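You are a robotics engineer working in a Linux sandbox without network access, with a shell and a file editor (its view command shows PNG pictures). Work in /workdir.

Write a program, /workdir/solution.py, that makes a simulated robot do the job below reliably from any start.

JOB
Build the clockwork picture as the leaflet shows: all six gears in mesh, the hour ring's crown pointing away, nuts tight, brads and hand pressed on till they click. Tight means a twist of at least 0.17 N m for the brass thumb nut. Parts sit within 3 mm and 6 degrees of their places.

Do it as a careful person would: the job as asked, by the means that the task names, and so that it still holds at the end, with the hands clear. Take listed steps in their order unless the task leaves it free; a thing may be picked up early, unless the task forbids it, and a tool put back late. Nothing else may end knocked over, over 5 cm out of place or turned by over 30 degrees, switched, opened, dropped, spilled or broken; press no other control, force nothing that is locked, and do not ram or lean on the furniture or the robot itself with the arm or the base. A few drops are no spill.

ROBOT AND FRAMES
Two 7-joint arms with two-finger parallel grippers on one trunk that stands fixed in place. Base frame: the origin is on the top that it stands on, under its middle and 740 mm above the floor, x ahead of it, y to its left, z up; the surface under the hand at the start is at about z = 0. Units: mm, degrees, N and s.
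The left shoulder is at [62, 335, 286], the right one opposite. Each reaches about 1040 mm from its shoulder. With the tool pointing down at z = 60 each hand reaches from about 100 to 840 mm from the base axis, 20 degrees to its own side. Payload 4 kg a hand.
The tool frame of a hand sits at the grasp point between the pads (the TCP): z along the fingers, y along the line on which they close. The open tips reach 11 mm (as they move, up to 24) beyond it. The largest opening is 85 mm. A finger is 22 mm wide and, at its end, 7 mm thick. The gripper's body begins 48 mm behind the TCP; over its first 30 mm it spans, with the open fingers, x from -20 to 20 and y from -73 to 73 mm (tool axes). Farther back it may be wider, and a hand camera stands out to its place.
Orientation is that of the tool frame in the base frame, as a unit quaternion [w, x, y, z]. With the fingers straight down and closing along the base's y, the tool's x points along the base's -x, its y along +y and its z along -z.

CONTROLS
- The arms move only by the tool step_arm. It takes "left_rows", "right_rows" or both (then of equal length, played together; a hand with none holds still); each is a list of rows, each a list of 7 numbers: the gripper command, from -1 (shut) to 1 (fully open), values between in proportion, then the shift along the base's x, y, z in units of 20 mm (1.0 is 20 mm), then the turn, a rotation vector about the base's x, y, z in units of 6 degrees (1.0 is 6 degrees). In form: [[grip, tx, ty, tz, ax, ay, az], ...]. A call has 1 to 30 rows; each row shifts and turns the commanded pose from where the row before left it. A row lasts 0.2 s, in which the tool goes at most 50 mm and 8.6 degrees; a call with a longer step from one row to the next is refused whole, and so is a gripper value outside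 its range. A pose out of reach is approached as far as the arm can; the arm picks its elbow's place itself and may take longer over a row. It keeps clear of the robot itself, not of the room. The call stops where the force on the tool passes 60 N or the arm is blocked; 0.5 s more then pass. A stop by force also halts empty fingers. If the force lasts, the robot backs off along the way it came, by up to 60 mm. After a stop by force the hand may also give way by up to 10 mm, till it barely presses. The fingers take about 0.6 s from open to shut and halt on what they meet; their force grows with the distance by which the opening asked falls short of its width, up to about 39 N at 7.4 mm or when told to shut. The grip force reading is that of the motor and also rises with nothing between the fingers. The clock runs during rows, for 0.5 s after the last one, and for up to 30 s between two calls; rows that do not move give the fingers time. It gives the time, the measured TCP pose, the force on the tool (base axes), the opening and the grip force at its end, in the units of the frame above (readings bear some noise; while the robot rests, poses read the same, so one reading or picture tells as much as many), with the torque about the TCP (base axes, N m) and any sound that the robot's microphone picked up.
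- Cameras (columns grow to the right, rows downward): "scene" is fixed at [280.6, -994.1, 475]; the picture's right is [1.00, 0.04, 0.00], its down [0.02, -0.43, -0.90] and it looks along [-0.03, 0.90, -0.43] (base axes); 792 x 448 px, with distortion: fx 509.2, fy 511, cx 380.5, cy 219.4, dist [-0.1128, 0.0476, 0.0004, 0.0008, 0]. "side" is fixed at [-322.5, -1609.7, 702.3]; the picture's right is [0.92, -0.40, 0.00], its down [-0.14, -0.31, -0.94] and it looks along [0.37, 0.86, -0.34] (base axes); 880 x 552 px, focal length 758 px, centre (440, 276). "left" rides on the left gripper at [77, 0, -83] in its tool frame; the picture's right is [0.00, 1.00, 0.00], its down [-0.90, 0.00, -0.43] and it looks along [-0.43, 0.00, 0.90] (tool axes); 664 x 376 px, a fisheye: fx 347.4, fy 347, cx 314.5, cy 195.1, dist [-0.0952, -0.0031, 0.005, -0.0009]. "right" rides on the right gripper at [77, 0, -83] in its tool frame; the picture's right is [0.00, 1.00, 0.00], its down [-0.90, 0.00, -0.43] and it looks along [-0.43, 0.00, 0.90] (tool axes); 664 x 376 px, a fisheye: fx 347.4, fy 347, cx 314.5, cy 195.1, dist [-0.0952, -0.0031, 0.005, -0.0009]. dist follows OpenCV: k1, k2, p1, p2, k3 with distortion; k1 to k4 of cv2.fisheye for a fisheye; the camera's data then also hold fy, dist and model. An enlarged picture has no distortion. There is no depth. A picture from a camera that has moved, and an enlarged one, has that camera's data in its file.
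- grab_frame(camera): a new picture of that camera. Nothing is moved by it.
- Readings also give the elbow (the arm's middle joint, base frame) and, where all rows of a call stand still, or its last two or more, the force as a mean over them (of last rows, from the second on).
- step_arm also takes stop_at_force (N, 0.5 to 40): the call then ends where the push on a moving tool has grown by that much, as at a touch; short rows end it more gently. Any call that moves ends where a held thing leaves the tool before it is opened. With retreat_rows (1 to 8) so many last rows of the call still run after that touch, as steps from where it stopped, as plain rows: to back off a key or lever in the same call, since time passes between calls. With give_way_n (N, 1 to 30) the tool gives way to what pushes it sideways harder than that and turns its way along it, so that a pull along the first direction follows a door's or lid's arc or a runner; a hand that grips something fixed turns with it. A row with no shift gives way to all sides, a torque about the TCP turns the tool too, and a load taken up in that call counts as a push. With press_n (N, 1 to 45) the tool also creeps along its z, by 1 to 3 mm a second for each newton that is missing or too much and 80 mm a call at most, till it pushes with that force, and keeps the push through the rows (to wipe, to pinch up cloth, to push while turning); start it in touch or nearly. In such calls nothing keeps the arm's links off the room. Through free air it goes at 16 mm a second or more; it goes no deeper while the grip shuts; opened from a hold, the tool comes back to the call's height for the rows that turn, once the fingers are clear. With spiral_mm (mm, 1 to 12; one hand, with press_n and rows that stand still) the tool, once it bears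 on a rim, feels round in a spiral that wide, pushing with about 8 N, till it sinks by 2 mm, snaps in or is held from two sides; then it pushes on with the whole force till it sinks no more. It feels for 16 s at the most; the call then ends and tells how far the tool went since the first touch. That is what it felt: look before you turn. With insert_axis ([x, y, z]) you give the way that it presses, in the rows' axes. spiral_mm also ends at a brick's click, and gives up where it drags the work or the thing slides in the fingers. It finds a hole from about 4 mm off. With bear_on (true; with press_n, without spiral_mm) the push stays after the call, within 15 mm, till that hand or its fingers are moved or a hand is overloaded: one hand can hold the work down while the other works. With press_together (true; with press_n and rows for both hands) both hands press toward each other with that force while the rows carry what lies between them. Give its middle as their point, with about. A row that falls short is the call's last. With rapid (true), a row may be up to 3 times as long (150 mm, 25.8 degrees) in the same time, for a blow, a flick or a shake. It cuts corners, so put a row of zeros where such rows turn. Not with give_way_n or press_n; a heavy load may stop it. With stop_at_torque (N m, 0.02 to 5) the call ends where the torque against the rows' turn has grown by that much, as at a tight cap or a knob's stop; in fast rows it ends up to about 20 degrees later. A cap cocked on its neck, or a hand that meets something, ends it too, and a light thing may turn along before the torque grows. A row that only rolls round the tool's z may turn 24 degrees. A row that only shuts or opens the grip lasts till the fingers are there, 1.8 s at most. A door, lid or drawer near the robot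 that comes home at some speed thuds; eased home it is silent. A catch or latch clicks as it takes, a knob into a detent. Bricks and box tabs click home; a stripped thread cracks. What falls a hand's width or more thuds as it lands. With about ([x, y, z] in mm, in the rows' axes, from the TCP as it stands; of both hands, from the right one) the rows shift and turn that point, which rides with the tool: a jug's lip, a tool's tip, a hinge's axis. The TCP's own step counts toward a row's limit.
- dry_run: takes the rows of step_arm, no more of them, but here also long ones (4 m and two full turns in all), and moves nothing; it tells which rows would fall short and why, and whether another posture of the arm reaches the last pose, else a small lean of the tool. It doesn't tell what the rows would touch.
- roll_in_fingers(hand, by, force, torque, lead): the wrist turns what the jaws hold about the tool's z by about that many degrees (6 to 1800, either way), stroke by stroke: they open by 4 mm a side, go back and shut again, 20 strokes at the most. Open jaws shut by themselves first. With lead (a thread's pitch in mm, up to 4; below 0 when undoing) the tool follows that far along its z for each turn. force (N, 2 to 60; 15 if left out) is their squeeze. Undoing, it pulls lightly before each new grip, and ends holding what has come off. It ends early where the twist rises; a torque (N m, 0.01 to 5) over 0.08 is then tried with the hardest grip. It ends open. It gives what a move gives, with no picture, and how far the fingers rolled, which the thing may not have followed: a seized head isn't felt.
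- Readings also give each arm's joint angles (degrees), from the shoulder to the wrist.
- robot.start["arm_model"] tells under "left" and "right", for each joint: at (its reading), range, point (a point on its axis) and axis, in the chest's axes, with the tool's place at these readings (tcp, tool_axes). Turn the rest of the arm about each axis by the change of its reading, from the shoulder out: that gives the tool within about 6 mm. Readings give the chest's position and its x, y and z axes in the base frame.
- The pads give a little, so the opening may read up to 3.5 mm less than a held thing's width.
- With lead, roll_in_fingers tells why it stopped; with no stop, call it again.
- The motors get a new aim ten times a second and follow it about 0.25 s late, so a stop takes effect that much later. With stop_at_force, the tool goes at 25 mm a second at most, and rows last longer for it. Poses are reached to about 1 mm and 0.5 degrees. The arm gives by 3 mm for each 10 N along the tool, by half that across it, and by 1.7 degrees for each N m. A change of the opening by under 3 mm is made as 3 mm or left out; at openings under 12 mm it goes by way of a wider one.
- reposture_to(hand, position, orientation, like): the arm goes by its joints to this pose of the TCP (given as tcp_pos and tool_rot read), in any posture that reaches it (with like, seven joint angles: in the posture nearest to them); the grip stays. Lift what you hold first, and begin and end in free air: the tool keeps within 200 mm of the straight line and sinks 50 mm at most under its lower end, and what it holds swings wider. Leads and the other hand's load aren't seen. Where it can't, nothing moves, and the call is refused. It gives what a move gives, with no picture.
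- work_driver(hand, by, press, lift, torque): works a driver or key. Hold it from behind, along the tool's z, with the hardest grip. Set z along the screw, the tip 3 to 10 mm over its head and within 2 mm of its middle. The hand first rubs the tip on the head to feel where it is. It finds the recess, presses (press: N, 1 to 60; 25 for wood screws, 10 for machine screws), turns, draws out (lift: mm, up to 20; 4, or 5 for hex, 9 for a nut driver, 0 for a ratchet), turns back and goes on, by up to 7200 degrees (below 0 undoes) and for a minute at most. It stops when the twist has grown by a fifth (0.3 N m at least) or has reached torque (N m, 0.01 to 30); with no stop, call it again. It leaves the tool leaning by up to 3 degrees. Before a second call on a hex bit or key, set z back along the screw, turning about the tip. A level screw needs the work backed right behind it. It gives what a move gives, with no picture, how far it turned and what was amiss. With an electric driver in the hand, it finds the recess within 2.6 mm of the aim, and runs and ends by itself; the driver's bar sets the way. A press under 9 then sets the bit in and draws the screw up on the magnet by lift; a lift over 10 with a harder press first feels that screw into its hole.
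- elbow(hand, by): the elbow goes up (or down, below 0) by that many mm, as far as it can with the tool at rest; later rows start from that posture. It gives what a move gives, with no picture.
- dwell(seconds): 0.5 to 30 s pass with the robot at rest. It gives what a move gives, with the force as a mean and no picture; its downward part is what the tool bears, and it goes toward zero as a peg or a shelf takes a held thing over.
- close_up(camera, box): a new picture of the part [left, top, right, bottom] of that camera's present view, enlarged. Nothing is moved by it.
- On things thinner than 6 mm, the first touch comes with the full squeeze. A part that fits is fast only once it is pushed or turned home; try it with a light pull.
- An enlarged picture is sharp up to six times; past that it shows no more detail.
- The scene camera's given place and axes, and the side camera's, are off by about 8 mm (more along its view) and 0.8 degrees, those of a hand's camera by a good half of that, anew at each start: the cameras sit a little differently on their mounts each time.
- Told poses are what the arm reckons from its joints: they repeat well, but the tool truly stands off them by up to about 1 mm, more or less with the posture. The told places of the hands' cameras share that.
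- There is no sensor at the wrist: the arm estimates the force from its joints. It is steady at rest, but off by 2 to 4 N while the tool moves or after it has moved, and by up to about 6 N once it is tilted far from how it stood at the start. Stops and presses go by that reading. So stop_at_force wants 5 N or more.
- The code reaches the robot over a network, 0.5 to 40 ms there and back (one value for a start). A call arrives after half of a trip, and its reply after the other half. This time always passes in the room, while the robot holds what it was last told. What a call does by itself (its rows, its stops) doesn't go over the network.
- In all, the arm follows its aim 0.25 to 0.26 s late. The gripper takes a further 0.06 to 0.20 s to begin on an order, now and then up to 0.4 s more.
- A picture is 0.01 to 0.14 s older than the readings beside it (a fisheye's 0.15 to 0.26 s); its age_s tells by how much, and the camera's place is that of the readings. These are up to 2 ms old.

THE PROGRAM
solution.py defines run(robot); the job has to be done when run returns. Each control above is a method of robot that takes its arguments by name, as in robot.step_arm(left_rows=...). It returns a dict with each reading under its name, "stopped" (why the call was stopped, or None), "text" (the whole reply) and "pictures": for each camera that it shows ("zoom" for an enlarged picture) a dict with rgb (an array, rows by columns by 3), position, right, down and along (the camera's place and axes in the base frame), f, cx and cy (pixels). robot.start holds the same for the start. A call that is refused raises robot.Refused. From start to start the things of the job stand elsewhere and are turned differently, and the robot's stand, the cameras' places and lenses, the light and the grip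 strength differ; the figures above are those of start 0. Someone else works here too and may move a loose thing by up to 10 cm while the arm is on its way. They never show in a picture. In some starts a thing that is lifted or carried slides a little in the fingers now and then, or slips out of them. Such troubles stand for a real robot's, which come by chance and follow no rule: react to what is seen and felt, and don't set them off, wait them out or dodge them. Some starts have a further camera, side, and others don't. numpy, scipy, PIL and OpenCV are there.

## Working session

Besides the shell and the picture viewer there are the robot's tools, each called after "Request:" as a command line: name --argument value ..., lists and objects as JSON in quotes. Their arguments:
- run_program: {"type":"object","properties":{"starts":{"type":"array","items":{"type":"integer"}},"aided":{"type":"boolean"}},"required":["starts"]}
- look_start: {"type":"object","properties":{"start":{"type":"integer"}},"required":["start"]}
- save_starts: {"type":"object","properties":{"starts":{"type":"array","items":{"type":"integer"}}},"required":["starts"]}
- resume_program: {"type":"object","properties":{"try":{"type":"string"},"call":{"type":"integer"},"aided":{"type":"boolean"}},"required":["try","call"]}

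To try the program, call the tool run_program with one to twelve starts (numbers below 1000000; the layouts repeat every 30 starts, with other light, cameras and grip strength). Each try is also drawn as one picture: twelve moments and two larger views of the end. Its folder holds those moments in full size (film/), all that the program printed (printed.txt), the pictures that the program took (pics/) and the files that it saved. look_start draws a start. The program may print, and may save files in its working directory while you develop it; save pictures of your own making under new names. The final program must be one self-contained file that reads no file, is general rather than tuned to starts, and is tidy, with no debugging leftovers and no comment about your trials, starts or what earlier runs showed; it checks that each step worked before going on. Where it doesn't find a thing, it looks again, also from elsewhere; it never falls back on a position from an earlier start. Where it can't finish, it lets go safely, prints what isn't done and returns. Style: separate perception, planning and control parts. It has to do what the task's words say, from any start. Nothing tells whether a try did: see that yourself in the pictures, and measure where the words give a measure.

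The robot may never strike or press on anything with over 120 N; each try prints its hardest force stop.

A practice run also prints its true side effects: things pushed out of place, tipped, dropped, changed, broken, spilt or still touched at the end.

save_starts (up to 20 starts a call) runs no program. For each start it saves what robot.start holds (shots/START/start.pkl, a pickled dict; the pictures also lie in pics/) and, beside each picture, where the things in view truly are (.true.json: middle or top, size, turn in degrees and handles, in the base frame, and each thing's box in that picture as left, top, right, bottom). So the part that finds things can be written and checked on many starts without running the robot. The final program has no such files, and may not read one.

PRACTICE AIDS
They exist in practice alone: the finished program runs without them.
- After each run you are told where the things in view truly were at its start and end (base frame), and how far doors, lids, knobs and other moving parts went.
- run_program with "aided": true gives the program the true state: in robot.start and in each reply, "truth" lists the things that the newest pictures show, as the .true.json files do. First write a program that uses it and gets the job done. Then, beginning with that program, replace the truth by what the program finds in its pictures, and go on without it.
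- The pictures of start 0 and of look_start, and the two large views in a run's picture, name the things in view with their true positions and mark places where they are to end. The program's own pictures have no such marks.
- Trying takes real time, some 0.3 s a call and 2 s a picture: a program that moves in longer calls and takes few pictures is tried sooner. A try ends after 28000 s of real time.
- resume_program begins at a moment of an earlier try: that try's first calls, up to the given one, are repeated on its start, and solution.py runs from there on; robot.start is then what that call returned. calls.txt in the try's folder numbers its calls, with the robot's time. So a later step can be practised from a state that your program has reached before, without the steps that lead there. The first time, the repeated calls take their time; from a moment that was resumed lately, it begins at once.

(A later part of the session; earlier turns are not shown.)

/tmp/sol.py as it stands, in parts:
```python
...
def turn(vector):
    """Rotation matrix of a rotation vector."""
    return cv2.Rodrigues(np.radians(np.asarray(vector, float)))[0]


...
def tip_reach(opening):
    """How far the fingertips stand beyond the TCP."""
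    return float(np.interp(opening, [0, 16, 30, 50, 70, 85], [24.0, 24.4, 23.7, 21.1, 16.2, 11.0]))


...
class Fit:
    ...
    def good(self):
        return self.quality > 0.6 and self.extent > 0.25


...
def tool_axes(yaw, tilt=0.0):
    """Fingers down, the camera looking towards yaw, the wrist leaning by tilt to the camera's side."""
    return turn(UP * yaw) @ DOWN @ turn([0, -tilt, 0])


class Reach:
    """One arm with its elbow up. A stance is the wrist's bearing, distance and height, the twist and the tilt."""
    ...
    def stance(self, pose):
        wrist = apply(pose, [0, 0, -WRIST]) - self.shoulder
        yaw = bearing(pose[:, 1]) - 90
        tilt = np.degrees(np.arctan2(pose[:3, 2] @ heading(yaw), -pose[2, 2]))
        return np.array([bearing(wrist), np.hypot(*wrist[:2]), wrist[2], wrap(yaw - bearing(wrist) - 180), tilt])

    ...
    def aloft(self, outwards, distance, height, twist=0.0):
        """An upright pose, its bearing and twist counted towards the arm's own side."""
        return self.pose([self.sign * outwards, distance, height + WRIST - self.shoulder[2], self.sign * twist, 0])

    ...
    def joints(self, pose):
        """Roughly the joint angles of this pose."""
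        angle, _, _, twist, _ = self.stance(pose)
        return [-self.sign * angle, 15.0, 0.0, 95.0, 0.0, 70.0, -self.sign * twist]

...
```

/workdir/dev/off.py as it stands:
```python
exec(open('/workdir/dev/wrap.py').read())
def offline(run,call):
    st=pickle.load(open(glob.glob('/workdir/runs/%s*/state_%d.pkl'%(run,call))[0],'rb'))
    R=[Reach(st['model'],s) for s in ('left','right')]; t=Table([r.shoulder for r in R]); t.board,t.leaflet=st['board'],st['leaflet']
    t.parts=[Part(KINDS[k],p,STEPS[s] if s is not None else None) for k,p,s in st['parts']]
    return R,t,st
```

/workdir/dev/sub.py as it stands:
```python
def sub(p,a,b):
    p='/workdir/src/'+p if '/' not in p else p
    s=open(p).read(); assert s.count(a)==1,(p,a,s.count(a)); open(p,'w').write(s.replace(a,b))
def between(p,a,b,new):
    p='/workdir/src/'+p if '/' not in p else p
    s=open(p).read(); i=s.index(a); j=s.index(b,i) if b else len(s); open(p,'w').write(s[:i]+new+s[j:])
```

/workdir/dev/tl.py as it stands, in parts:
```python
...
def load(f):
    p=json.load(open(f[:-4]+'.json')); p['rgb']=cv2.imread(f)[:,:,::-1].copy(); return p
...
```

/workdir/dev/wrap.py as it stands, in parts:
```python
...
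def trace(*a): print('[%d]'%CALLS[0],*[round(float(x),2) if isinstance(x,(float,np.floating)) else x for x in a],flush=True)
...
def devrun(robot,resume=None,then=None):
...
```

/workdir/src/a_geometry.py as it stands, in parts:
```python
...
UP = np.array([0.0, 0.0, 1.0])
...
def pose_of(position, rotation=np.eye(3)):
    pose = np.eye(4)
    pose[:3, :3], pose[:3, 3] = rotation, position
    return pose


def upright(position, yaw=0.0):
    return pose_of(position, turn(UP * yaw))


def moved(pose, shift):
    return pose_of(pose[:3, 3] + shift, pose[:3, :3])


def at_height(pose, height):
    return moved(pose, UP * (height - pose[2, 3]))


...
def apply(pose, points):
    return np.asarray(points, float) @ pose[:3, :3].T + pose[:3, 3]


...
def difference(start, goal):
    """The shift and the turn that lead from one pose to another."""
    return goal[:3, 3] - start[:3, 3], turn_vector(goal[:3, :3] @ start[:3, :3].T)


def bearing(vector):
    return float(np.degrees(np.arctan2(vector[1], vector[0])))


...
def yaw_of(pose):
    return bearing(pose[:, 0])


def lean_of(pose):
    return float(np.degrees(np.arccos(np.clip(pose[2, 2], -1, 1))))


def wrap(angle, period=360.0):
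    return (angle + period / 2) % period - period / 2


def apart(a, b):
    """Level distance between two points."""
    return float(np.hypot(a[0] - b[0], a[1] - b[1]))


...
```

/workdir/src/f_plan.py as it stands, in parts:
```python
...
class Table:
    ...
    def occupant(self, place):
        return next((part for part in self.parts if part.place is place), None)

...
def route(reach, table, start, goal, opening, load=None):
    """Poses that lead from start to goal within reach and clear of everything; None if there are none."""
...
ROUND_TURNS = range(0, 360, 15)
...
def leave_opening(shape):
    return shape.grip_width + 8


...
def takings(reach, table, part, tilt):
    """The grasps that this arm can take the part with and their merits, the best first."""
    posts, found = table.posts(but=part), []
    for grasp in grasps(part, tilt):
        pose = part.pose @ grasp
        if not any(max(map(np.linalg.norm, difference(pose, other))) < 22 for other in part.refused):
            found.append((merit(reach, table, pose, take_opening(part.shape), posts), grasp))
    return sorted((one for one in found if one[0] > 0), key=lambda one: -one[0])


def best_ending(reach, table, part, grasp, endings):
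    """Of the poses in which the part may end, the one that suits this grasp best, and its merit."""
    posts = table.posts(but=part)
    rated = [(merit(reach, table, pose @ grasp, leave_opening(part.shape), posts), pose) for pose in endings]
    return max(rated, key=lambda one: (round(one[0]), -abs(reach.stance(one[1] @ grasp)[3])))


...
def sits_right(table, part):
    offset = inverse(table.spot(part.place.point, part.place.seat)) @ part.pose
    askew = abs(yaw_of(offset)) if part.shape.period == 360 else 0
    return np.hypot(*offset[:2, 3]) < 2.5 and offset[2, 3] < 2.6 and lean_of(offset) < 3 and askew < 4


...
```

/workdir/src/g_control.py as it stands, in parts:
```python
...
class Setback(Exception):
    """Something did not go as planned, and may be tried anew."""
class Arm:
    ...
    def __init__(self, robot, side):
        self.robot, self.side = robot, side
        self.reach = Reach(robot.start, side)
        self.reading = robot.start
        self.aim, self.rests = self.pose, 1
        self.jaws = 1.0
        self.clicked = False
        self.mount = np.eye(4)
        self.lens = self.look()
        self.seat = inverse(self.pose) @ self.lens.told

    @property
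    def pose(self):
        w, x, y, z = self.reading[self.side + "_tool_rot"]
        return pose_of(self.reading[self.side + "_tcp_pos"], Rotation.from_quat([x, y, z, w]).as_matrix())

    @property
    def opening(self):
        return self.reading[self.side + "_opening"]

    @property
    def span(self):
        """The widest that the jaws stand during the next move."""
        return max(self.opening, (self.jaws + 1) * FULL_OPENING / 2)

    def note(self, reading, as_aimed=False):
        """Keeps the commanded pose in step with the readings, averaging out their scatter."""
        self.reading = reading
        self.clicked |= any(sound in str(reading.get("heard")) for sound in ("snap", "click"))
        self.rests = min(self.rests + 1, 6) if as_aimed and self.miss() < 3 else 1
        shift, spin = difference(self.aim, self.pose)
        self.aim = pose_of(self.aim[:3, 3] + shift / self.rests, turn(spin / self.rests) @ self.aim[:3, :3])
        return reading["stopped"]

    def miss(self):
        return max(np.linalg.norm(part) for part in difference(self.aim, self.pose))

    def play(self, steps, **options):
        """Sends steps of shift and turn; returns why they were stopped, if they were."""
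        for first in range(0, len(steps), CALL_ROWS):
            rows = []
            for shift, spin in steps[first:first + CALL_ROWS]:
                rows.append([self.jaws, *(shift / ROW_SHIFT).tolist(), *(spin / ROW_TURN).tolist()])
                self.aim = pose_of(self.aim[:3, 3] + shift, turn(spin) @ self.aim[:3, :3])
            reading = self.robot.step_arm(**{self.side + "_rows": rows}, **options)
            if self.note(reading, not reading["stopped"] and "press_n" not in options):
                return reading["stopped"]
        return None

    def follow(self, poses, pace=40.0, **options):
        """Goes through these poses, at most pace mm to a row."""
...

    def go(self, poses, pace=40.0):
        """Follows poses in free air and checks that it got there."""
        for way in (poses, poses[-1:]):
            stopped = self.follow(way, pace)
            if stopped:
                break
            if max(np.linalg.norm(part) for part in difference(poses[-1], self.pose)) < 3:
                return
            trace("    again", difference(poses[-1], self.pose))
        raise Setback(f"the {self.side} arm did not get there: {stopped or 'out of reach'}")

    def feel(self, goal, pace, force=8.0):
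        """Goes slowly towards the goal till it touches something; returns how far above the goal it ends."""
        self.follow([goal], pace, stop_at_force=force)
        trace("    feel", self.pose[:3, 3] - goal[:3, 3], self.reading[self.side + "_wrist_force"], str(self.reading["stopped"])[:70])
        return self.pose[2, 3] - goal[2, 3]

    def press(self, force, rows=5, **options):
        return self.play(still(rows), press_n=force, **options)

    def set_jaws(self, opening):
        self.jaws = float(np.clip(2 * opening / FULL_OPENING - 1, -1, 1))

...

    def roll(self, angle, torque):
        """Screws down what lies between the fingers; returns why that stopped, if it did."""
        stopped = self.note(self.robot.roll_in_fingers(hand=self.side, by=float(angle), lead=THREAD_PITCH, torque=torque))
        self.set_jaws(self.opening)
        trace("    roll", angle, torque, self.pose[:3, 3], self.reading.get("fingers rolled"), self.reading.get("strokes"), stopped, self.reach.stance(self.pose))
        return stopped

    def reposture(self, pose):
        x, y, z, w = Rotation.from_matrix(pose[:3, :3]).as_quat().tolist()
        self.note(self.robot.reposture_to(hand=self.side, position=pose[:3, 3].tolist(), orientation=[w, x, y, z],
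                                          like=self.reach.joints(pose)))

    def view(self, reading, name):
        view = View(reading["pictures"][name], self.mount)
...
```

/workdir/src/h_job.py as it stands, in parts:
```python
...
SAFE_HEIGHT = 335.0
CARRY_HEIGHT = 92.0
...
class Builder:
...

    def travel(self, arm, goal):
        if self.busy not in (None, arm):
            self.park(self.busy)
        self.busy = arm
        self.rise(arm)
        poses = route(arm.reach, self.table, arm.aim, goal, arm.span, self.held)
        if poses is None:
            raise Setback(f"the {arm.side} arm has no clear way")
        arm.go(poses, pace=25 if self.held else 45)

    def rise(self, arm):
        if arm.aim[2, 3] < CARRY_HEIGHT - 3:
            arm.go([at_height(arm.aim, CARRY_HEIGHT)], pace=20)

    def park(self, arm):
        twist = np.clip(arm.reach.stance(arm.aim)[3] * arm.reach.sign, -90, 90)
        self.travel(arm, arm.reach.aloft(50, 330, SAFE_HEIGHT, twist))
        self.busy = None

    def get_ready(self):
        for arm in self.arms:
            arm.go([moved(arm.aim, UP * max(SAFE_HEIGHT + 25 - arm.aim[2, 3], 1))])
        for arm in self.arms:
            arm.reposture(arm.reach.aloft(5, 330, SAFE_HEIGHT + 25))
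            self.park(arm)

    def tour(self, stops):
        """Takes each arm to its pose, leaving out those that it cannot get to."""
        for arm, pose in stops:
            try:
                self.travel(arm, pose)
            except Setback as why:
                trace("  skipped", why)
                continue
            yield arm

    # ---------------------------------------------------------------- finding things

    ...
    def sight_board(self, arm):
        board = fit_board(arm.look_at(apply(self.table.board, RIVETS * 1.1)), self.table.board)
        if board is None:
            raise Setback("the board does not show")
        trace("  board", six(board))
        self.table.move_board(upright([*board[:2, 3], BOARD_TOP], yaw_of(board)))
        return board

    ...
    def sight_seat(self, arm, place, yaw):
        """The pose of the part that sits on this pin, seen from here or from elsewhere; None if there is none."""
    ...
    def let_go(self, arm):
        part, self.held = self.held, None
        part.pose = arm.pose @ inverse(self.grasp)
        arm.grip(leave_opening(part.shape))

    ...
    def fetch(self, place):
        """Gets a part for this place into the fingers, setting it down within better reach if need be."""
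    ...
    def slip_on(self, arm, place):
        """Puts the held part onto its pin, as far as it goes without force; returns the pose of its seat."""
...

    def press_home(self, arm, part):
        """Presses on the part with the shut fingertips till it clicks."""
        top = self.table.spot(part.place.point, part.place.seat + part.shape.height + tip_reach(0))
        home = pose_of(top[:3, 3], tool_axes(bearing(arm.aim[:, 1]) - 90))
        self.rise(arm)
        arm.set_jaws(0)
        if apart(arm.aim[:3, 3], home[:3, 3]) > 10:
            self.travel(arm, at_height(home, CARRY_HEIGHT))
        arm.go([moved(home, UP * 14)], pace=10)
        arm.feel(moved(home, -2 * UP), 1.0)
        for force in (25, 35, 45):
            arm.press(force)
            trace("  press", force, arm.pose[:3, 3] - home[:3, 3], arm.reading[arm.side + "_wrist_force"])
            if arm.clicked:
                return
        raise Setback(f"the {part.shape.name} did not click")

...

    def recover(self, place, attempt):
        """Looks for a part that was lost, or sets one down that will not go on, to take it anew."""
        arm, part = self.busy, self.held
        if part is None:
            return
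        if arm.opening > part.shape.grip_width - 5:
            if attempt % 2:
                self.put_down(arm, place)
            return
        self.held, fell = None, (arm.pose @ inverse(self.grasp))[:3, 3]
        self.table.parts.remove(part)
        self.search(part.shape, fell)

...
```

```bash
cd /workdir && python - <<'E'
exec(open('dev/sub.py').read())
sub('g_control.py','''        self.reading = reading
        self.clicked''','''        self.reading = reading
        trace("    MISS", self.miss(), reading["text"][:700]) if as_aimed and self.miss() > 20 else None
        self.clicked''')
between('g_control.py','    def go(self','    def feel','''    def go(self, poses, pace=40.0):
        """Follows poses in free air and checks that it got there; a small miss is made good."""
        stopped = self.follow(poses, pace)
        if not stopped and 3 <= gap(poses[-1], self.pose) < 25:
            stopped = self.follow(poses[-1:], pace)
        if stopped or gap(poses[-1], self.pose) >= 3:
            raise Setback(f"the {self.side} arm did not get there: {stopped or 'out of reach'}")

''')
sub('g_control.py','''    def miss(self):
        return max(np.linalg.norm(part) for part in difference(self.aim, self.pose))

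''','')
sub('g_control.py','''        trace("    MISS", self.miss(), reading["text"][:700]) if as_aimed and self.miss() > 20 else None''','''        trace("    MISS", gap(self.aim, self.pose), reading["text"][:700]) if as_aimed and gap(self.aim, self.pose) > 20 else None''')
sub('g_control.py','as_aimed and self.miss() < 3','as_aimed and gap(self.aim, self.pose) < 3')
sub('a_geometry.py','''def bearing(vector)''','''def gap(start, goal):
    """How far two poses lie apart; a degree counts as a mm."""
    return max(np.linalg.norm(part) for part in difference(start, goal))


def bearing(vector)''')
sub('f_plan.py','max(map(np.linalg.norm, difference(pose, other))) < 22','gap(pose, other) < 22')
between('g_control.py','    def roll(self','    def reposture','''    def roll(self, angle, torque):
        """Screws down what lies between the fingers; returns how far they rolled and whether the torque came."""
        stopped = self.note(self.robot.roll_in_fingers(hand=self.side, by=float(angle), lead=THREAD_PITCH, torque=torque))
        self.set_jaws(self.opening)
        trace("    roll", angle, torque, self.pose[:3, 3], self.reading.get("fingers rolled"), self.reading.get("strokes"), stopped, self.reach.stance(self.pose))
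        if stopped and "twist" not in stopped:
            raise Setback(f"the {self.side} hand could not turn the nut: {stopped}")
        return self.reading["fingers rolled"], bool(stopped)

''')
between('h_job.py','    def press_home','    def recover','''    def stand_over(self, arm, part, height, opening):
        """The upright pose at this height over a mounted part; the hand is brought above it if it is not there."""
        position = apply(part.pose, UP * height)
        if apart(arm.aim[:3, 3], position) < 4 and lean_of(arm.aim) > 175:
            return pose_of(position, tool_axes(bearing(arm.aim[:, 1]) - 90))
        grasp = pose_of(UP * height, DOWN)
        turns = [upright(part.pose[:3, 3], yaw) for yaw in ROUND_TURNS]
        pose = best_ending(arm.reach, self.table, part, grasp, turns)[1] @ grasp
        arm.set_jaws(opening)
        self.travel(arm, at_height(pose, CARRY_HEIGHT))
        return pose

    def press_home(self, arm, part):
        """Presses on the part with the shut fingertips; returns whether it clicked."""
        self.rise(arm)
        top = self.stand_over(arm, part, part.shape.height + tip_reach(0), 0)
        arm.set_jaws(0)
        arm.go([moved(top, UP * 12)], pace=10)
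        arm.feel(moved(top, -6 * UP), 1.0)
        for force in (25, 35, 45):
            arm.press(force)
            trace("  press", force, arm.pose[:3, 3] - top[:3, 3], arm.reading[arm.side + "_wrist_force"])
            if arm.clicked:
                break
        return arm.clicked

    def tighten(self, arm, nut):
        """Runs the nut down and tightens it; returns whether it then bears the twist."""
        for _ in range(6):
            pose = self.stand_over(arm, nut, NUT.grip_height + tip_reach(NUT.grip_width), leave_opening(NUT))
            if arm.feel(pose, 3.0) > 2.5:
                raise Setback("the fingers met something on their way down to the nut")
            short = max(nut.pose[2, 3] - nut.place.seat, 0)
            rolled, seized = arm.roll(min(360 * short / THREAD_PITCH + 180, 900), NUT_TORQUE)
            nut.pose = moved(nut.pose, -UP * min(rolled / 360 * THREAD_PITCH, short))
            if seized or short == 0:
                arm.roll(60, NUT_TORQUE)
                if arm.roll(45, NUT_PROOF)[1]:
                    return True
        return False

    def mount(self, place):
        """Brings a part onto its pin and lets go of it."""
        if self.held is None:
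            self.fetch(place)
        arm, part = self.busy, self.held
        arm.clicked = False
        self.slip_on(arm, place)
        self.let_go(arm)
        part.place = place
        return part

    def fit(self, place):
        """One step of the leaflet, taken up where a setback may have left it."""
        part = self.table.occupant(place) or self.mount(place)
        arm, name = self.busy, place.shape.name
        fixed = place.fast and (self.tighten(arm, part) if place.shape is NUT else arm.clicked or self.press_home(arm, part))
        self.rise(arm)
        self.sight_board(arm)
        pose = self.sight_seat(arm, place, yaw_of(part.pose))
        if pose is None and not fixed:
            self.table.parts.remove(part)
            raise Setback(f"the {name} does not show in its place")
        if pose is not None:
            part.pose = pose
            if not sits_right(self.table, part):
                part.place = place if place.fast else None
                raise Setback(f"the {name} does not sit right")
        if place.fast and not fixed:
            raise Setback(f"the {name} is not fast")

''')
sub('f_plan.py','offset[2, 3] < 2.6 and','offset[2, 3] < (1.5 if part.shape is NUT else 2.6) and')
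E
cat > solution.py <<'E'
exec(open('/workdir/dev/wrap.py').read())
def run(robot): devrun(robot,('023_start3',340))
E
```

```text
(no output)
```

Request:
resume_program --try "023_start3" --call 340 --aided true

```text
start 3: the program crashed; ended at 1040 s after 143 calls; force stops 0; side effects: none; picture: runs/024_start3/film.png
truly, at the start (base frame, mm): largest brass gear middle [360.0, 576.0, 14.0], turned -99.0 degrees; large pewter gear middle [208.0, -110.0, 7.0], turned -30.0 degrees; smallest copper gear middle [148.0, 310.0, 7.0], turned 157.0 degrees; medium brass gear middle [29.0, -151.0, 7.0], turned 118.0 degrees; small pewter gear middle [171.0, -280.0, 7.0], turned -78.0 degrees; broad copper gear middle [304.0, -103.0, 7.0], turned -27.0 degrees; copper spacer middle [278.0, 338.0, 7.0], turned -31.0 degrees; copper spacer middle [98.0, 402.0, 7.0], turned -4.0 degrees; hour ring middle [219.0, 451.0, 12.0], turned 2.0 degrees; enamel brad middle [279.0, -178.0, 6.0], turned -165.0 degrees; enamel brad middle [498.0, -51.0, 6.0], turned 175.0 degrees; enamel brad middle [46.0, -242.0, 6.0], turned -48.0 degrees; enamel brad middle [148.0, 22.0, 6.0], turned -15.0 degrees; enamel brad middle [325.0, 434.0, 6.0], turned 163.0 degrees; brass thumb nut middle [115.0, 137.0, 7.0], turned -94.0 degrees; brass thumb nut middle [390.0, 466.0, 7.0], turned -165.0 degrees
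truly, at the end (base frame, mm): largest brass gear middle [265.0, 223.0, 34.0], turned 76.0 degrees; large pewter gear middle [277.0, 167.0, 27.0], turned 101.0 degrees; smallest copper gear middle [242.0, 141.0, 27.0], turned -66.0 degrees; medium brass gear middle [232.0, 106.0, 27.0], turned -147.0 degrees; small pewter gear middle [270.0, 93.0, 27.0], turned -93.0 degrees; broad copper gear middle [297.0, 60.0, 27.0], turned -103.0 degrees; copper spacer middle [318.0, 223.0, 25.0], turned 77.0 degrees; copper spacer middle [212.0, 223.0, 25.0], turned -124.0 degrees; hour ring middle [271.0, 222.0, 34.0], turned -90.0 degrees; enamel brad middle [277.0, 166.0, 40.0], turned -30.0 degrees; enamel brad middle [270.0, 94.0, 40.0], turned 90.0 degrees; enamel brad middle [297.0, 60.0, 40.0], turned 75.0 degrees; enamel brad middle [232.0, 106.0, 40.0], turned -60.0 degrees; enamel brad middle [242.0, 142.0, 40.0], turned -135.0 degrees; brass thumb nut middle [115.0, 137.0, 7.0], turned -94.0 degrees; brass thumb nut middle [318.0, 223.0, 44.0], turned 166.0 degrees
e shoulder); short by 34.0 mm and 1.0 degrees)
right_tcp_pos: [272.2, -583.4, 334.2]
right_tool_rot: [0.001, -0.413, 0.911, 0.0]
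right_wrist_force: [-2.5, 0.2, -2.0]
right_torque: [-0.03, -0.32, 0.24]
right_opening: 28.1
right_finger_force: 0.1
right_joint angles: [-21.8, 2.5, 30.3, 99.2
Setback: the left arm did not get there: out of reach
[481] == setback t 1038.7
[482]     MISS 81.14 clock: 1039.5
left_tcp_pos: [311.1, 524.6, 293.8]
left_tool_rot: [0.002, 0.325, 0.946, 0.003]
left_wrist_force: [-0.2, -2.0, -0.5]
left_torque: [0.25, 0.04, 0.08]
left_opening: 37.5
left_finger_force: 0.1
left_joint angles: [-80.3, 67.3, -129.6, 105.5, 53.8, 117.6, 175.3]
left_elbow: [110.2, 713.1, 452.9]
left hand out of reach, approached as far as the arm can: row 1 (row 1: joint 6, 7 at its end (1 is at the shoulder); short by 34.0 mm and 1.0 degrees)
right_tcp_pos: [272.2, -583.4, 334.2]
right_tool_rot: [0.001, -0.413, 0.911, 0.0]
right_wrist_force: [-2.5, 0.1, -2.0]
right_torque: [-0.03, -0.32, 0.22]
right_opening: 28.1
right_finger_force: 0.0
right_joint angles: [-21.8, 2.5, 30.3, 99.2
Setback: the left arm did not get there: out of reach
[482] == setback t 1039.5
[483]     MISS 81.24 clock: 1040.2
left_tcp_pos: [311.2, 524.6, 293.7]
left_tool_rot: [0.002, 0.325, 0.946, 0.003]
left_wrist_force: [-0.1, -1.9, -0.4]
left_torque: [0.23, 0.05, 0.08]
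left_opening: 37.5
left_finger_force: 0.0
left_joint angles: [-80.3, 67.3, -129.6, 105.5, 53.8, 117.6, 175.3]
left_elbow: [110.2, 713.1, 452.9]
left hand out of reach, approached as far as the arm can: row 1 (row 1: joint 6, 7 at its end (1 is at the shoulder); short by 33.0 mm and 1.0 degrees)
right_tcp_pos: [272.2, -583.4, 334.2]
right_tool_rot: [0.001, -0.413, 0.911, 0.0]
right_wrist_force: [-2.4, 0.2, -2.0]
right_torque: [-0.04, -0.32, 0.25]
right_opening: 28.1
right_finger_force: 0.1
right_joint angles: [-21.8, 2.5, 30.3, 99.2
Setback: the left arm did not get there: out of reach
[483] == setback t 1040.2
Traceback (most recent call last):
  File "solution.py", line 2, in run
    def run(robot): devrun(robot,('023_start3',340))
                    ~~~~~~^^^^^^^^^^^^^^^^^^^^^^^^^^
  File "<string>", line 45, in devrun
  File "src", line 1510, in build
<run_path>.Setback: the brass thumb nut could not be fitted
```

```bash
cd /workdir && grep -v "^right_\|^left_\(torque\|wrist\|finger\|open\|tool\)" runs/024_start3/printed.txt | head -150 | cut -c1-260
```

```text
[342] == step 10 enamel brad t 600.1
[346]   lies enamel brad left [  46.39 -242.47    0.07    0.     -0.01   12.43] 0.88 0.66 [-104.14  474.79   16.53 -123.2    28.  ]
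[348]     feel [-0.21  0.07  0.12] [-0.4, 0.6, 0.6] None
[349]   opening 15.9 [-0.21  0.07  0.22]
[354]     feel [ 0.15 -0.51  1.97] [-0.8, -0.3, 6.0] None
[358]   lies enamel brad left [ 115.79 -121.21    0.03   -0.      0.    179.85] 0.99 0.72 [-82.99 453.54  50.5   83.05   0.  ]
[360]     feel [-0.39  0.31 -0.53] [1.2, 0.0, 0.9] None
[361]   opening 15.9 [-0.39  0.31 -0.53]
[362]   held [ 0.29  0.37 25.87] [ 0.63 -0.55 -0.06  0.    0.06  0.11] 0.92 0.53
[365]   board [264.9  149.55  18.09  -0.03   0.05   0.02]
[366]   held [ 0.92 -0.19 25.81] [ 0.04  0.12 -0.8   0.01  0.24 -0.38] 0.93 0.52
[368]     feel [-0.14 -0.14  2.79] [0.3, -1.4, 6.3] None
[368]   short 1.79
[372]     feel [-0.43 -0.38  5.1 ] [0.8, -0.3, 2.8] stopped in row 17 (left hand): the force on the tool changed by as muc
[373]     heard snap
[373]   press 25 [-0.03 -0.38 -2.5 ] [-1.8, 3.9, 26.5]
[376]   board [264.93 149.54  17.95  -0.05   0.04   0.03]
[377]   seat [-0.22 -0.09  0.19  0.32  0.32  0.18] 0.9 0.52
[377] == step 11 copper spacer t 672.9
[379]   lies copper spacer left [278.89 337.69  -0.05   0.03   0.01  -3.94] 1.0 0.8 [ -5.82 272.29  46.92 -27.83  12.01]
[381]     feel [-0.32  0.31  0.22] [-0.5, -1.7, -0.2] None
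[382]   opening 14.9 [-0.22  0.31  0.32]
[386]     feel [-0.28 -0.11  1.85] [0.5, -0.3, 3.1] stopped in row 17 (left hand): the force on the tool changed by as muc
[390]   lies copper spacer left [324.42 329.71  -0.03   0.    -0.     0.05] 1.0 0.79 [  -0.07  264.74   51.98 -109.9     0.  ]
[392]     feel [ 0.08 -0.11  0.15] [0.7, -0.9, 1.4] None
[393]   opening 14.9 [-0.02 -0.11  0.05]
[394]   held [-0.13 -0.06 27.93] [-0.11 -0.23  0.06 -0.    0.05  0.01] 1.0 0.64
[397]   board [264.89 149.82  18.06  -0.08   0.06  -0.06]
[398]   held [-0.23 -0.3  27.98] [-0.1   0.12 -0.17 -0.    0.06  0.  ] 0.97 0.62
[401]     feel [ 0.65 -0.57  1.38] [0.8, 0.3, 5.4] None
[401]   short 0.38
[404]   board [265.18 149.8   18.19  -0.08   0.05  -0.07]
[405]   seat [-0.17  0.05 -0.91 -0.04 -0.02  3.39] 0.84 0.63
[405] == step 12 copper spacer t 722.6
[407]   lies copper spacer left [ 97.73 402.34  -0.04   0.     0.01   0.  ] 0.98 0.79 [ 60.58 299.7  -26.63  -0.58  42.02]
[409]     feel [-0.28 -0.29 -0.23] [0.7, 0.0, 1.6] None
[410]   opening 14.9 [-0.18 -0.19 -0.23]
[414]     feel [ 0.2  -0.33  2.16] [0.2, -1.0, 1.2] stopped in row 17 (left hand): the force on the tool changed by as muc
[420]   lies copper spacer right [205.73 329.6   -0.01   0.01  -0.   -30.07] 1.0 0.76 [ 77.58 675.77  51.98  22.35   0.  ]
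[422]     feel [-0.03  0.    1.13] [-0.9, -0.5, -0.1] None
[423]   opening 14.9 [0.07 0.1  1.23]
[424]   held [ 0.04 -0.12 29.11] [ 0.15 -0.22  0.02  0.    0.02  0.  ] 0.99 0.65
[427]   board [265.45 150.37  18.38  -0.02   0.03   0.08]
[428]   held [ 0.18 -0.34 29.13] [-0.02 -0.05 -0.13  0.    0.01 -0.  ] 1.0 0.65
[431]     feel [0.4  0.25 0.72] [-0.5, -0.6, 0.0] None
[431]   short -0.28
[434]   board [265.38 150.28  18.34  -0.03   0.04   0.05]
[435]   seat [-0.1   0.04 -0.27 -0.01 -0.08  5.98] 0.87 0.66
[435] == step 13 hour ring t 781.9
[437]   lies hour ring right [219.52 444.52   9.48   0.    -0.14  92.05] 0.81 0.81 [ 75.86 668.89  45.66  16.21 -11.98]
[439]     feel [-0.57  0.02  0.86] [-1.1, -2.8, -2.2] None
[440]   opening 20.0 [-0.57  0.02  1.06]
[443]   board [265.73 150.03  18.04  -0.06   0.01   0.04]
[444]   held [55.36  0.55 32.84] [-0.46 -0.55  0.31 -0.02  0.29  0.34] 0.81 0.76
[446]     feel [-0.26  0.11  0.6 ] [-1.9, -1.8, 2.3] None
[446]   short -0.4
[449]   board [265.74 150.1   18.05  -0.03  -0.02   0.04]
[450]   seat [-0.1  -0.33  0.09  0.08 -0.44 -0.03] 0.82 0.82
[450] == step 14 brass thumb nut t 808.2
[453]   lies brass thumb nut left [390.29 466.15   0.04   0.01  -0.01  -0.07] 1.0 0.79 [ 22.32 356.57  51.55 -22.73  -0.01]
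[455]     feel [-0.19 -0.35 -0.09] [-0.9, 0.5, 1.0] None
[456]   opening 24.8 [-0.09 -0.35  0.01]
[457]   held [ 0.09 -0.41 27.46] [ 0.38  0.3   0.06 -0.02 -0.02  0.04] 1.0 0.66
[460]   board [265.23 149.71  18.06  -0.08   0.05  -0.02]
[461]   held [ 0.48 -0.11 27.53] [-0.31 -0.    0.17 -0.04 -0.05  0.1 ] 0.98 0.65
[463]     feel [0.01 0.56 6.79] [0.7, -0.4, 2.2] stopped in row 13 (left hand): the force on the tool changed by as muc
[463]   short 5.79
[465]     feel [-0.21 -0.03  0.15] [0.8, -0.2, 1.7] None
[466]     roll 900 0.3 [318.8 221.9  68.6] 900.0 6 None [ -23.    285.93   92.64 -172.51   -0.99]
[467]     feel [ 0.59 -0.13 -0.25] [-0.4, -0.7, 0.4] None
[468]     roll 900 0.3 [318.3 222.1  66. ] 780.0 5 None [-23.   281.27  90.09 127.13  -0.41]
[469]     feel [-0.41 -0.73 -0.18] [0.4, -0.1, 0.9] None
[470]     roll 552.43 0.3 [318.6 222.6  64.3] 476.0 5 the twist at the wrist rose to the torque asked for [ -22.56  280.76   88.4  -124.92   -0.08]
[471]     roll 60 0.3 [318.6 222.4  63.6] 60.0 1 None [-22.42 281.09  87.7  174.65  -0.19]
[472]     roll 45 0.22 [318.5 222.4  64.5] 1.0 2 the twist at the wrist rose to the torque asked for [-22.57 280.48  88.6  172.92  -0.11]
[474]   board [265.2  150.34  17.85  -0.03   0.02   0.02]
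[475]   seat [-0.18 -0.03  0.06 -0.05 -0.18  1.  ] 1.0 0.8
[475] == step 15 brass thumb nut t 1031.5
[476]     MISS 86.49 clock: 1034.6
left_tcp_pos: [315.8, 522.1, 291.3]
left_joint angles: [-79.5, 67.5, -128.9, 105.1, 54.0, 117.3, 175.2]
left_elbow: [115.1, 713.0, 451.1]
left hand out of reach, approached as far as the arm can: row 11 (row 11: joint 6, 7 at its end (1 is at the shoulder); short by 35.0 mm and 1.0 degrees)
Setback: the left arm did not get there: out of reach
[476] == setback t 1034.6
[477]     MISS 85.63 clock: 1035.5
left_tcp_pos: [315.0, 522.9, 291.1]
left_joint angles: [-79.5, 67.5, -128.9, 105.1, 54.1, 117.4, 175.2]
left_elbow: [115.1, 713.0, 451.1]
left hand out of reach, approached as far as the arm can: row 1 (row 1: joint 6, 7 at its end (1 is at the shoulder); short by 36.0 mm and 1.0 degrees)
Setback: the left arm did not get there: out of reach
[477] == setback t 1035.5
[478]     MISS 84.63 clock: 1036.3
left_tcp_pos: [313.8, 522.9, 291.9]
left_joint angles: [-79.7, 67.4, -129.1, 105.1, 53.9, 117.5, 175.2]
left_elbow: [112.9, 713.1, 452.0]
left hand out of reach, approached as far as the arm can: row 1 (row 1: joint 6, 7 at its end (1 is at the shoulder); short by 36.0 mm and 1.0 degrees)
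Setback: the left arm did not get there: out of reach
[478] == setback t 1036.3
[479]     MISS 83.33 clock: 1037.1
left_tcp_pos: [313.2, 523.6, 292.9]
left_joint angles: [-80.0, 67.3, -129.4, 105.5, 54.0, 117.5, 175.2]
left_elbow: [112.0, 712.9, 453.0]
left hand out of reach, approached as far as the arm can: row 1 (row 1: joint 6, 7 at its end (1 is at the shoulder); short by 35.0 mm and 1.0 degrees)
Setback: the left arm did not get there: out of reach
[479] == setback t 1037.1
[480]     MISS 83.5 clock: 1037.9
left_tcp_pos: [313.3, 523.5, 292.8]
left_joint angles: [-80.0, 67.3, -129.4, 105.4, 54.0, 117.5, 175.2]
left_elbow: [112.0, 712.9, 453.0]
left hand out of reach, approached as far as the arm can: row 1 (row 1: joint 6, 7 at its end (1 is at the shoulder); short by 34.0 mm and 1.0 degrees)
Setback: the left arm did not get there: out of reach
[480] == setback t 1037.9
[481]     MISS 82.67 clock: 1038.7
left_tcp_pos: [311.7, 523.8, 292.5]
left_joint angles: [-80.2, 67.3, -129.5, 105.6, 53.9, 117.5, 175.2]
left_elbow: [110.2, 713.1, 452.9]
left hand out of reach, approached as far as the arm can: row 1 (row 1: joint 6, 7 at its end (1 is at the shoulder); short by 34.0 mm and 1.0 degrees)
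Setback: the left arm did not get there: out of reach
[481] == setback t 1038.7
[482]     MISS 81.14 clock: 1039.5
left_tcp_pos: [311.1, 524.6, 293.8]
left_joint angles: [-80.3, 67.3, -129.6, 105.5, 53.8, 117.6, 175.3]
left_elbow: [110.2, 713.1, 452.9]
left hand out of reach, approached as far as the arm can: row 1 (row 1: joint 6, 7 at its end (1 is at the shoulder); short by 34.0 mm and 1.0 degrees)
Setback: the left arm did not get there: out of reach
[482] == setback t 1039.5
[483]     MISS 81.24 clock: 1040.2
left_tcp_pos: [311.2, 524.6, 293.7]
left_joint angles: [-80.3, 67.3, -129.6, 105.5, 53.8, 117.6, 175.3]
left_elbow: [110.2, 713.1, 452.9]
left hand out of reach, approached as far as the arm can: row 1 (row 1: joint 6, 7 at its end (1 is at the shoulder); short by 33.0 mm and 1.0 degrees)
Setback: the left arm did not get there: out of reach
[483] == setback t 1040.2
Traceback (most recent call last):
  File "solution.py", line 2, in run
    def run(robot): devrun(robot,('023_start3',340))
                    ~~~~~~^^^^^^^^^^^^^^^^^^^^^^^^^^
  File "<string>", line 45, in devrun
  File "src", line 1510, in build
<run_path>.Setback: the brass thumb nut could not be fitted
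```

```bash
cd /workdir && python - <<'E'
exec(open('dev/off.py').read())
for run in ('023_start3','024_start3','023_start0'):
  for f in sorted(glob.glob('runs/%s/state_*.pkl'%run),key=lambda f:int(f.split('_')[-1][:-4]))[:17]:
    st=pickle.load(open(f,'rb')); R=[Reach(st['model'],s) for s in ('left','right')]
    k=st['busy']; a=st['arms'][k]; s=('left','right')[k]
    print(f.split('/')[-1],s,np.array(a[3][s+'_joint angles']),R[k].stance(a[2]))
m=st['model']['arm_model']['left']; print(m['range'],m['axis'],m['point'],m['at'],sep='\n')
print(a[3].keys())
E
```

```text
state_116.pkl left [  24.2    3.3   -5.8  114.3    0.4   62.6 -110.6] [-30.   300.24 274.22 110.05  -0.02]
state_146.pkl right [ 47.8  58.3 -48.4  70.4  43.2  68.9 -31.4] [ 69.61 587.59 116.29  -4.28  -0.38]
state_162.pkl right [ 39.2  55.7 -53.   82.2  46.3  65.3 -22.3] [ 66.17 540.4  115.95  11.26  -0.11]
state_189.pkl right [ 39.5  51.8 -52.7  90.8  45.9  60.8 -25.9] [ 68.83 502.94 116.08  10.41  -0.29]
state_207.pkl left [ 44.4  20.   -9.1 133.5   6.   26.8  18.7] [-52.06 281.97 116.13 -24.84  -0.23]
state_223.pkl left [ 48.5  22.4   0.5 128.2  -0.6  29.1  -5. ] [-48.5  315.25 115.98   6.04  -0.26]
state_241.pkl right [ 30.7  43.8 -44.5 100.9  38.3  51.8  -9.6] [ 58.62 455.11 115.95  23.9    0.02]
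state_262.pkl right [ 45.1  50.4 -39.5  82.3  34.8  59.7 -21.9] [ 66.44 541.26 116.2    3.77  -0.01]
state_285.pkl left [ 69.4  19.   30.  137.9 -21.7  27.   -5.3] [-45.66 261.55 116.14  29.67  -0.05]
state_306.pkl left [ 63.7  19.7  14.  133.9 -10.   27.3  28.4] [-52.73 283.12 116.1  -17.32  -0.06]
state_340.pkl right [ 41.7  41.7 -34.1  97.8  29.2  49.6 -57.5] [ 63.36 471.73 115.95 -32.51  -0.03]
state_377.pkl right [ 27.2  46.6 -51.5 100.7  44.2  55.2 -22. ] [ 58.73 455.94 116.25  16.32   0.14]
state_406.pkl left [-18.3  30.8 -54.8 132.6  44.1  37.1 -60.1] [-22.78 281.17 116.08  12.81   0.06]
state_436.pkl right [ 56.5  52.7 -36.   74.9  32.   62.3 -91.3] [ 74.56 572.07 116.03 -69.58  -0.09]
state_446.pkl left [-21.1  39.9 -56.4 121.1  34.3  51.2 -57. ] [-18.11 348.53 109.48  17.98  11.96]
state_449.pkl left [-21.1  39.9 -56.4 121.2  34.3  51.2 -57. ] [-18.15 348.35 109.48  18.04  11.96]
state_462.pkl right [ 31.   41.9 -38.4 125.8  54.6  30.5   8.2] [ 58.61 339.74  48.62  61.44   0.03]
state_342.pkl right [ 41.7  41.7 -34.1  97.8  29.2  49.6 -57.5] [ 63.36 471.73 115.95 -32.51  -0.03]
state_377.pkl left [ 61.6  26.6  17.  120.6 -13.2  34.5   9.6] [-49.06 360.19 116.     4.13  -0.03]
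state_405.pkl left [ 45.4  20.6  29.  134.8 -21.1  28.6   6.3] [-22.54 280.64 116.06  17.17   0.12]
state_435.pkl right [ 62.   50.  -23.8  74.6  20.5  59.8 -78.7] [ 74.38 574.05 116.11 -64.39   0.38]
state_450.pkl right [ 73.9  47.  -13.9  79.5  26.8  55.9 -98.8] [ 81.61 556.97 109.49 -81.38 -11.85]
state_475.pkl left [-23.7  36.3 -64.6 132.6  51.6  43.  130.9] [-22.54 280.2  116.1  172.99  -0.11]
state_476.pkl left [ -79.5   67.5 -128.9  105.1   54.   117.3  175.2] [ 36.99 320.39 315.4  105.09   0.04]
state_477.pkl left [ -79.5   67.5 -128.9  105.1   54.1  117.4  175.2] [ 37.04 320.07 315.2  105.04  -0.11]
state_478.pkl left [ -79.7   67.4 -129.1  105.1   53.9  117.5  175.2] [ 37.26 318.77 316.   104.82  -0.  ]
state_479.pkl left [ -80.    67.3 -129.4  105.5   54.   117.5  175.2] [ 37.37 315.96 316.99 104.71   0.07]
state_480.pkl left [ -80.    67.3 -129.4  105.4   54.   117.5  175.2] [ 37.4  316.5  316.89 104.68   0.11]
state_481.pkl left [ -80.2   67.3 -129.5  105.6   53.9  117.5  175.2] [ 37.56 314.9  316.59 104.52   0.07]
state_482.pkl left [ -80.3   67.3 -129.6  105.5   53.8  117.6  175.3] [ 37.8  315.43 317.89 104.28   0.11]
state_483.pkl left [ -80.3   67.3 -129.6  105.5   53.8  117.6  175.3] [ 37.79 315.51 317.79 104.29   0.11]
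state_104.pkl left [  24.6    3.1   -5.2  114.7    0.2   62.1 -109.7] [-29.98 299.95 274.3  109.95   0.01]
state_120.pkl left [ 35.1  37.2 -28.5 104.4  23.9  44.5 -16.1] [-54.36 439.46 116.18  -5.68  -0.05]
state_137.pkl right [ 22.1  29.7 -27.6 118.9  22.8  36.5 -24.4] [ 42.44 362.83 116.3   -1.73  -0.08]
state_165.pkl left [ 36.5  47.4 -43.7  92.5  38.1  55.9  23.5] [-62.08 495.89 116.18 -54.55  -0.04]
state_182.pkl right [ 20.7  22.3 -23.7 132.1  18.8  28.5 -23.6] [ 39.73 288.1  116.27  -3.74  -0.14]
state_199.pkl right [ 19.2  23.8 -18.5 127.8  15.1  30.7 -27. ] [ 33.77 313.81 116.26 -11.63   0.2 ]
state_227.pkl left [ 44.3  55.2 -36.2  69.2  32.3  65.1 -31.1] [-61.14 593.37 116.26  10.63  -0.22]
state_248.pkl left [ 34.2  44.9 -37.9  93.5  33.   53.  -29.3] [-57.2  491.12 116.29   2.17  -0.33]
state_270.pkl left [ 35.9  48.  -45.2  92.   39.1  57.1  -4.1] [-62.24 497.9  116.39 -27.39   0.32]
state_291.pkl left [ 43.1  48.3 -38.7  86.4  33.8  57.2 -20. ] [-64.89 523.99 116.6   -6.15  -0.14]
state_312.pkl left [ 43.5  50.  -34.7  80.1  31.   59.1 -24.1] [-62.01 551.53 116.34   1.6   -0.3 ]
state_344.pkl left [ 44.9  54.8 -34.9  69.   31.2  64.9 -15.8] [-61.25 594.21 116.5   -3.89  -0.21]
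state_362.pkl left [ 35.7  38.7 -20.1  97.8  16.7  46.5 -52.2] [-49.03 472.72 116.1   37.84   0.03]
state_379.pkl left [ 45.7  32.6 -20.5 110.6  16.8  39.4 -65.8] [-60.34 409.67 116.28  49.97   0.08]
state_385.pkl left [ 22.1  34.8 -27.5 136.2  52.   19.6  -4.1] [-42.8  281.91  53.04 -48.74  -0.02]
state_389.pkl left [ 22.3  48.1 -62.4 109.8  52.4  56.6  70.5] [ -61.14  408.    116.38 -119.16    0.22]
state_412.pkl left [ 56.1  31.   -6.3 110.6   5.2  38.9 -65.2] [-60.75 410.8  116.26  60.31   0.24]
[[-175.0, 175.0], [-126.0, 126.0], [-175.0, 175.0], [2.0, 145.0], [-175.0, 175.0], [-117.0, 117.0], [-175.0, 175.0]]
[[0.0, 0.0, -1.0], [0.4126, 0.9109, 0.0], [0.1887, -0.0855, 0.9783], [0.6607, 0.7481, -0.0621], [0.7335, -0.6609, -0.1589], [0.6694, 0.7429, -0.0004], [-0.0006, 0.0, -1.0]]
[[60.0, 330.0, -128.3], [62.2, 334.9, 0.0], [104.5, 322.7, 205.9], [140.0, 300.0, 412.1], [288.7, 157.5, 379.3], [366.3, 87.3, 362.5], [366.0, 87.2, 195.1]]
[24.37, 11.95, -17.44, 87.74, 3.58, 80.88, 137.92]
dict_keys(['stopped', 'text', 'clock', 'left_tcp_pos', 'left_tool_rot', 'left_wrist_force', 'left_mean force', 'left_torque', 'left_opening', 'left_finger_force', 'left_joint angles', 'left_elbow', 'right_tcp_pos', 'right_tool_rot', 'right_wrist_force', 'right_mean force', 'right_torque', 'right_opening', 'right_finger_force', 'right_joint angles', 'right_elbow', "left joints allow a turn about the tool's z of", 'chest position', 'chest axes'])
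```

```bash
cd /workdir && python - <<'E'
exec(open('dev/sub.py').read())
between('g_control.py','    def note(self','    def play','''    @property
    def twist(self):
        """The twist of its stance, counted on past half a turn as the last joint has gone."""
        joint = -self.reach.sign * self.reading[self.side + "_joint angles"][6]
        return joint + wrap(self.reach.stance(self.aim)[3] - joint)

    def note(self, reading, as_aimed=False):
        """Keeps the commanded pose in step with the readings, averaging out their scatter; returns what went wrong."""
        self.reading = reading
        self.clicked |= any(sound in str(reading.get("heard")) for sound in ("snap", "click"))
        miss = gap(self.aim, self.pose)
        trace("    MISS", miss, reading["text"][:700]) if as_aimed and miss > 25 else None
        self.rests = min(self.rests + 1, 6) if as_aimed and miss < 3 else 1
        shift, spin = difference(self.aim, self.pose)
        self.aim = pose_of(self.aim[:3, 3] + shift / self.rests, turn(spin / self.rests) @ self.aim[:3, :3])
        if as_aimed and miss > 25:
            self.cramped = True
            return "it fell short"
        return reading["stopped"]

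''')
sub('g_control.py','''            if self.note(reading, not reading["stopped"] and "press_n" not in options):
                return reading["stopped"]
''','''            stopped = self.note(reading, not reading["stopped"] and "press_n" not in options)
            if stopped:
                return stopped
''')
sub('g_control.py','''        self.clicked = False
''','''        self.clicked = False  # whether a click was heard since this was last cleared
        self.cramped = False  # whether its posture has kept it from following
''')
sub('g_control.py','''                                          like=self.reach.joints(pose)))
''','''                                          like=self.reach.joints(pose)))
        self.cramped = False
''')
between('h_job.py','    def travel','    def tour','''    def travel(self, arm, goal):
        if self.busy not in (None, arm):
            self.park(self.busy)
        self.busy = arm
        if arm.cramped:
            self.straighten(arm)
        self.rise(arm)
        excess = arm.twist - np.clip(arm.twist, -TWIST_LIMIT, TWIST_LIMIT)
        if abs(excess) > 4:
            arm.go([pose_of(arm.aim[:3, 3], turn(-UP * excess) @ arm.aim[:3, :3])])
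        poses = route(arm.reach, self.table, arm.aim, goal, arm.span, self.held)
        if poses is None:
            raise Setback(f"the {arm.side} arm has no clear way")
        arm.go(poses, pace=25 if self.held else 45)

    def rise(self, arm, height=CARRY_HEIGHT):
        if arm.aim[2, 3] < height - 3:
            arm.go([at_height(arm.aim, height)], pace=20)

    def straighten(self, arm):
        """Brings the arm, high above everything, into the posture that the plans count on."""
        self.rise(arm, SAFE_HEIGHT + 25)
        arm.reposture(arm.reach.aloft(5, 330, SAFE_HEIGHT + 25))

    def park(self, arm):
        twist = np.clip(arm.twist * arm.reach.sign, -90, 90)
        self.travel(arm, arm.reach.aloft(50, 330, SAFE_HEIGHT, twist))
        self.busy = None

    def get_ready(self):
        for arm in self.arms:
            self.rise(arm, SAFE_HEIGHT + 25)
        for arm in self.arms:
            self.straighten(arm)
            self.park(arm)

''')
E
cat > solution.py <<'E'
exec(open('/workdir/dev/wrap.py').read())
def run(robot): devrun(robot)
E
```

```text
(no output)
```

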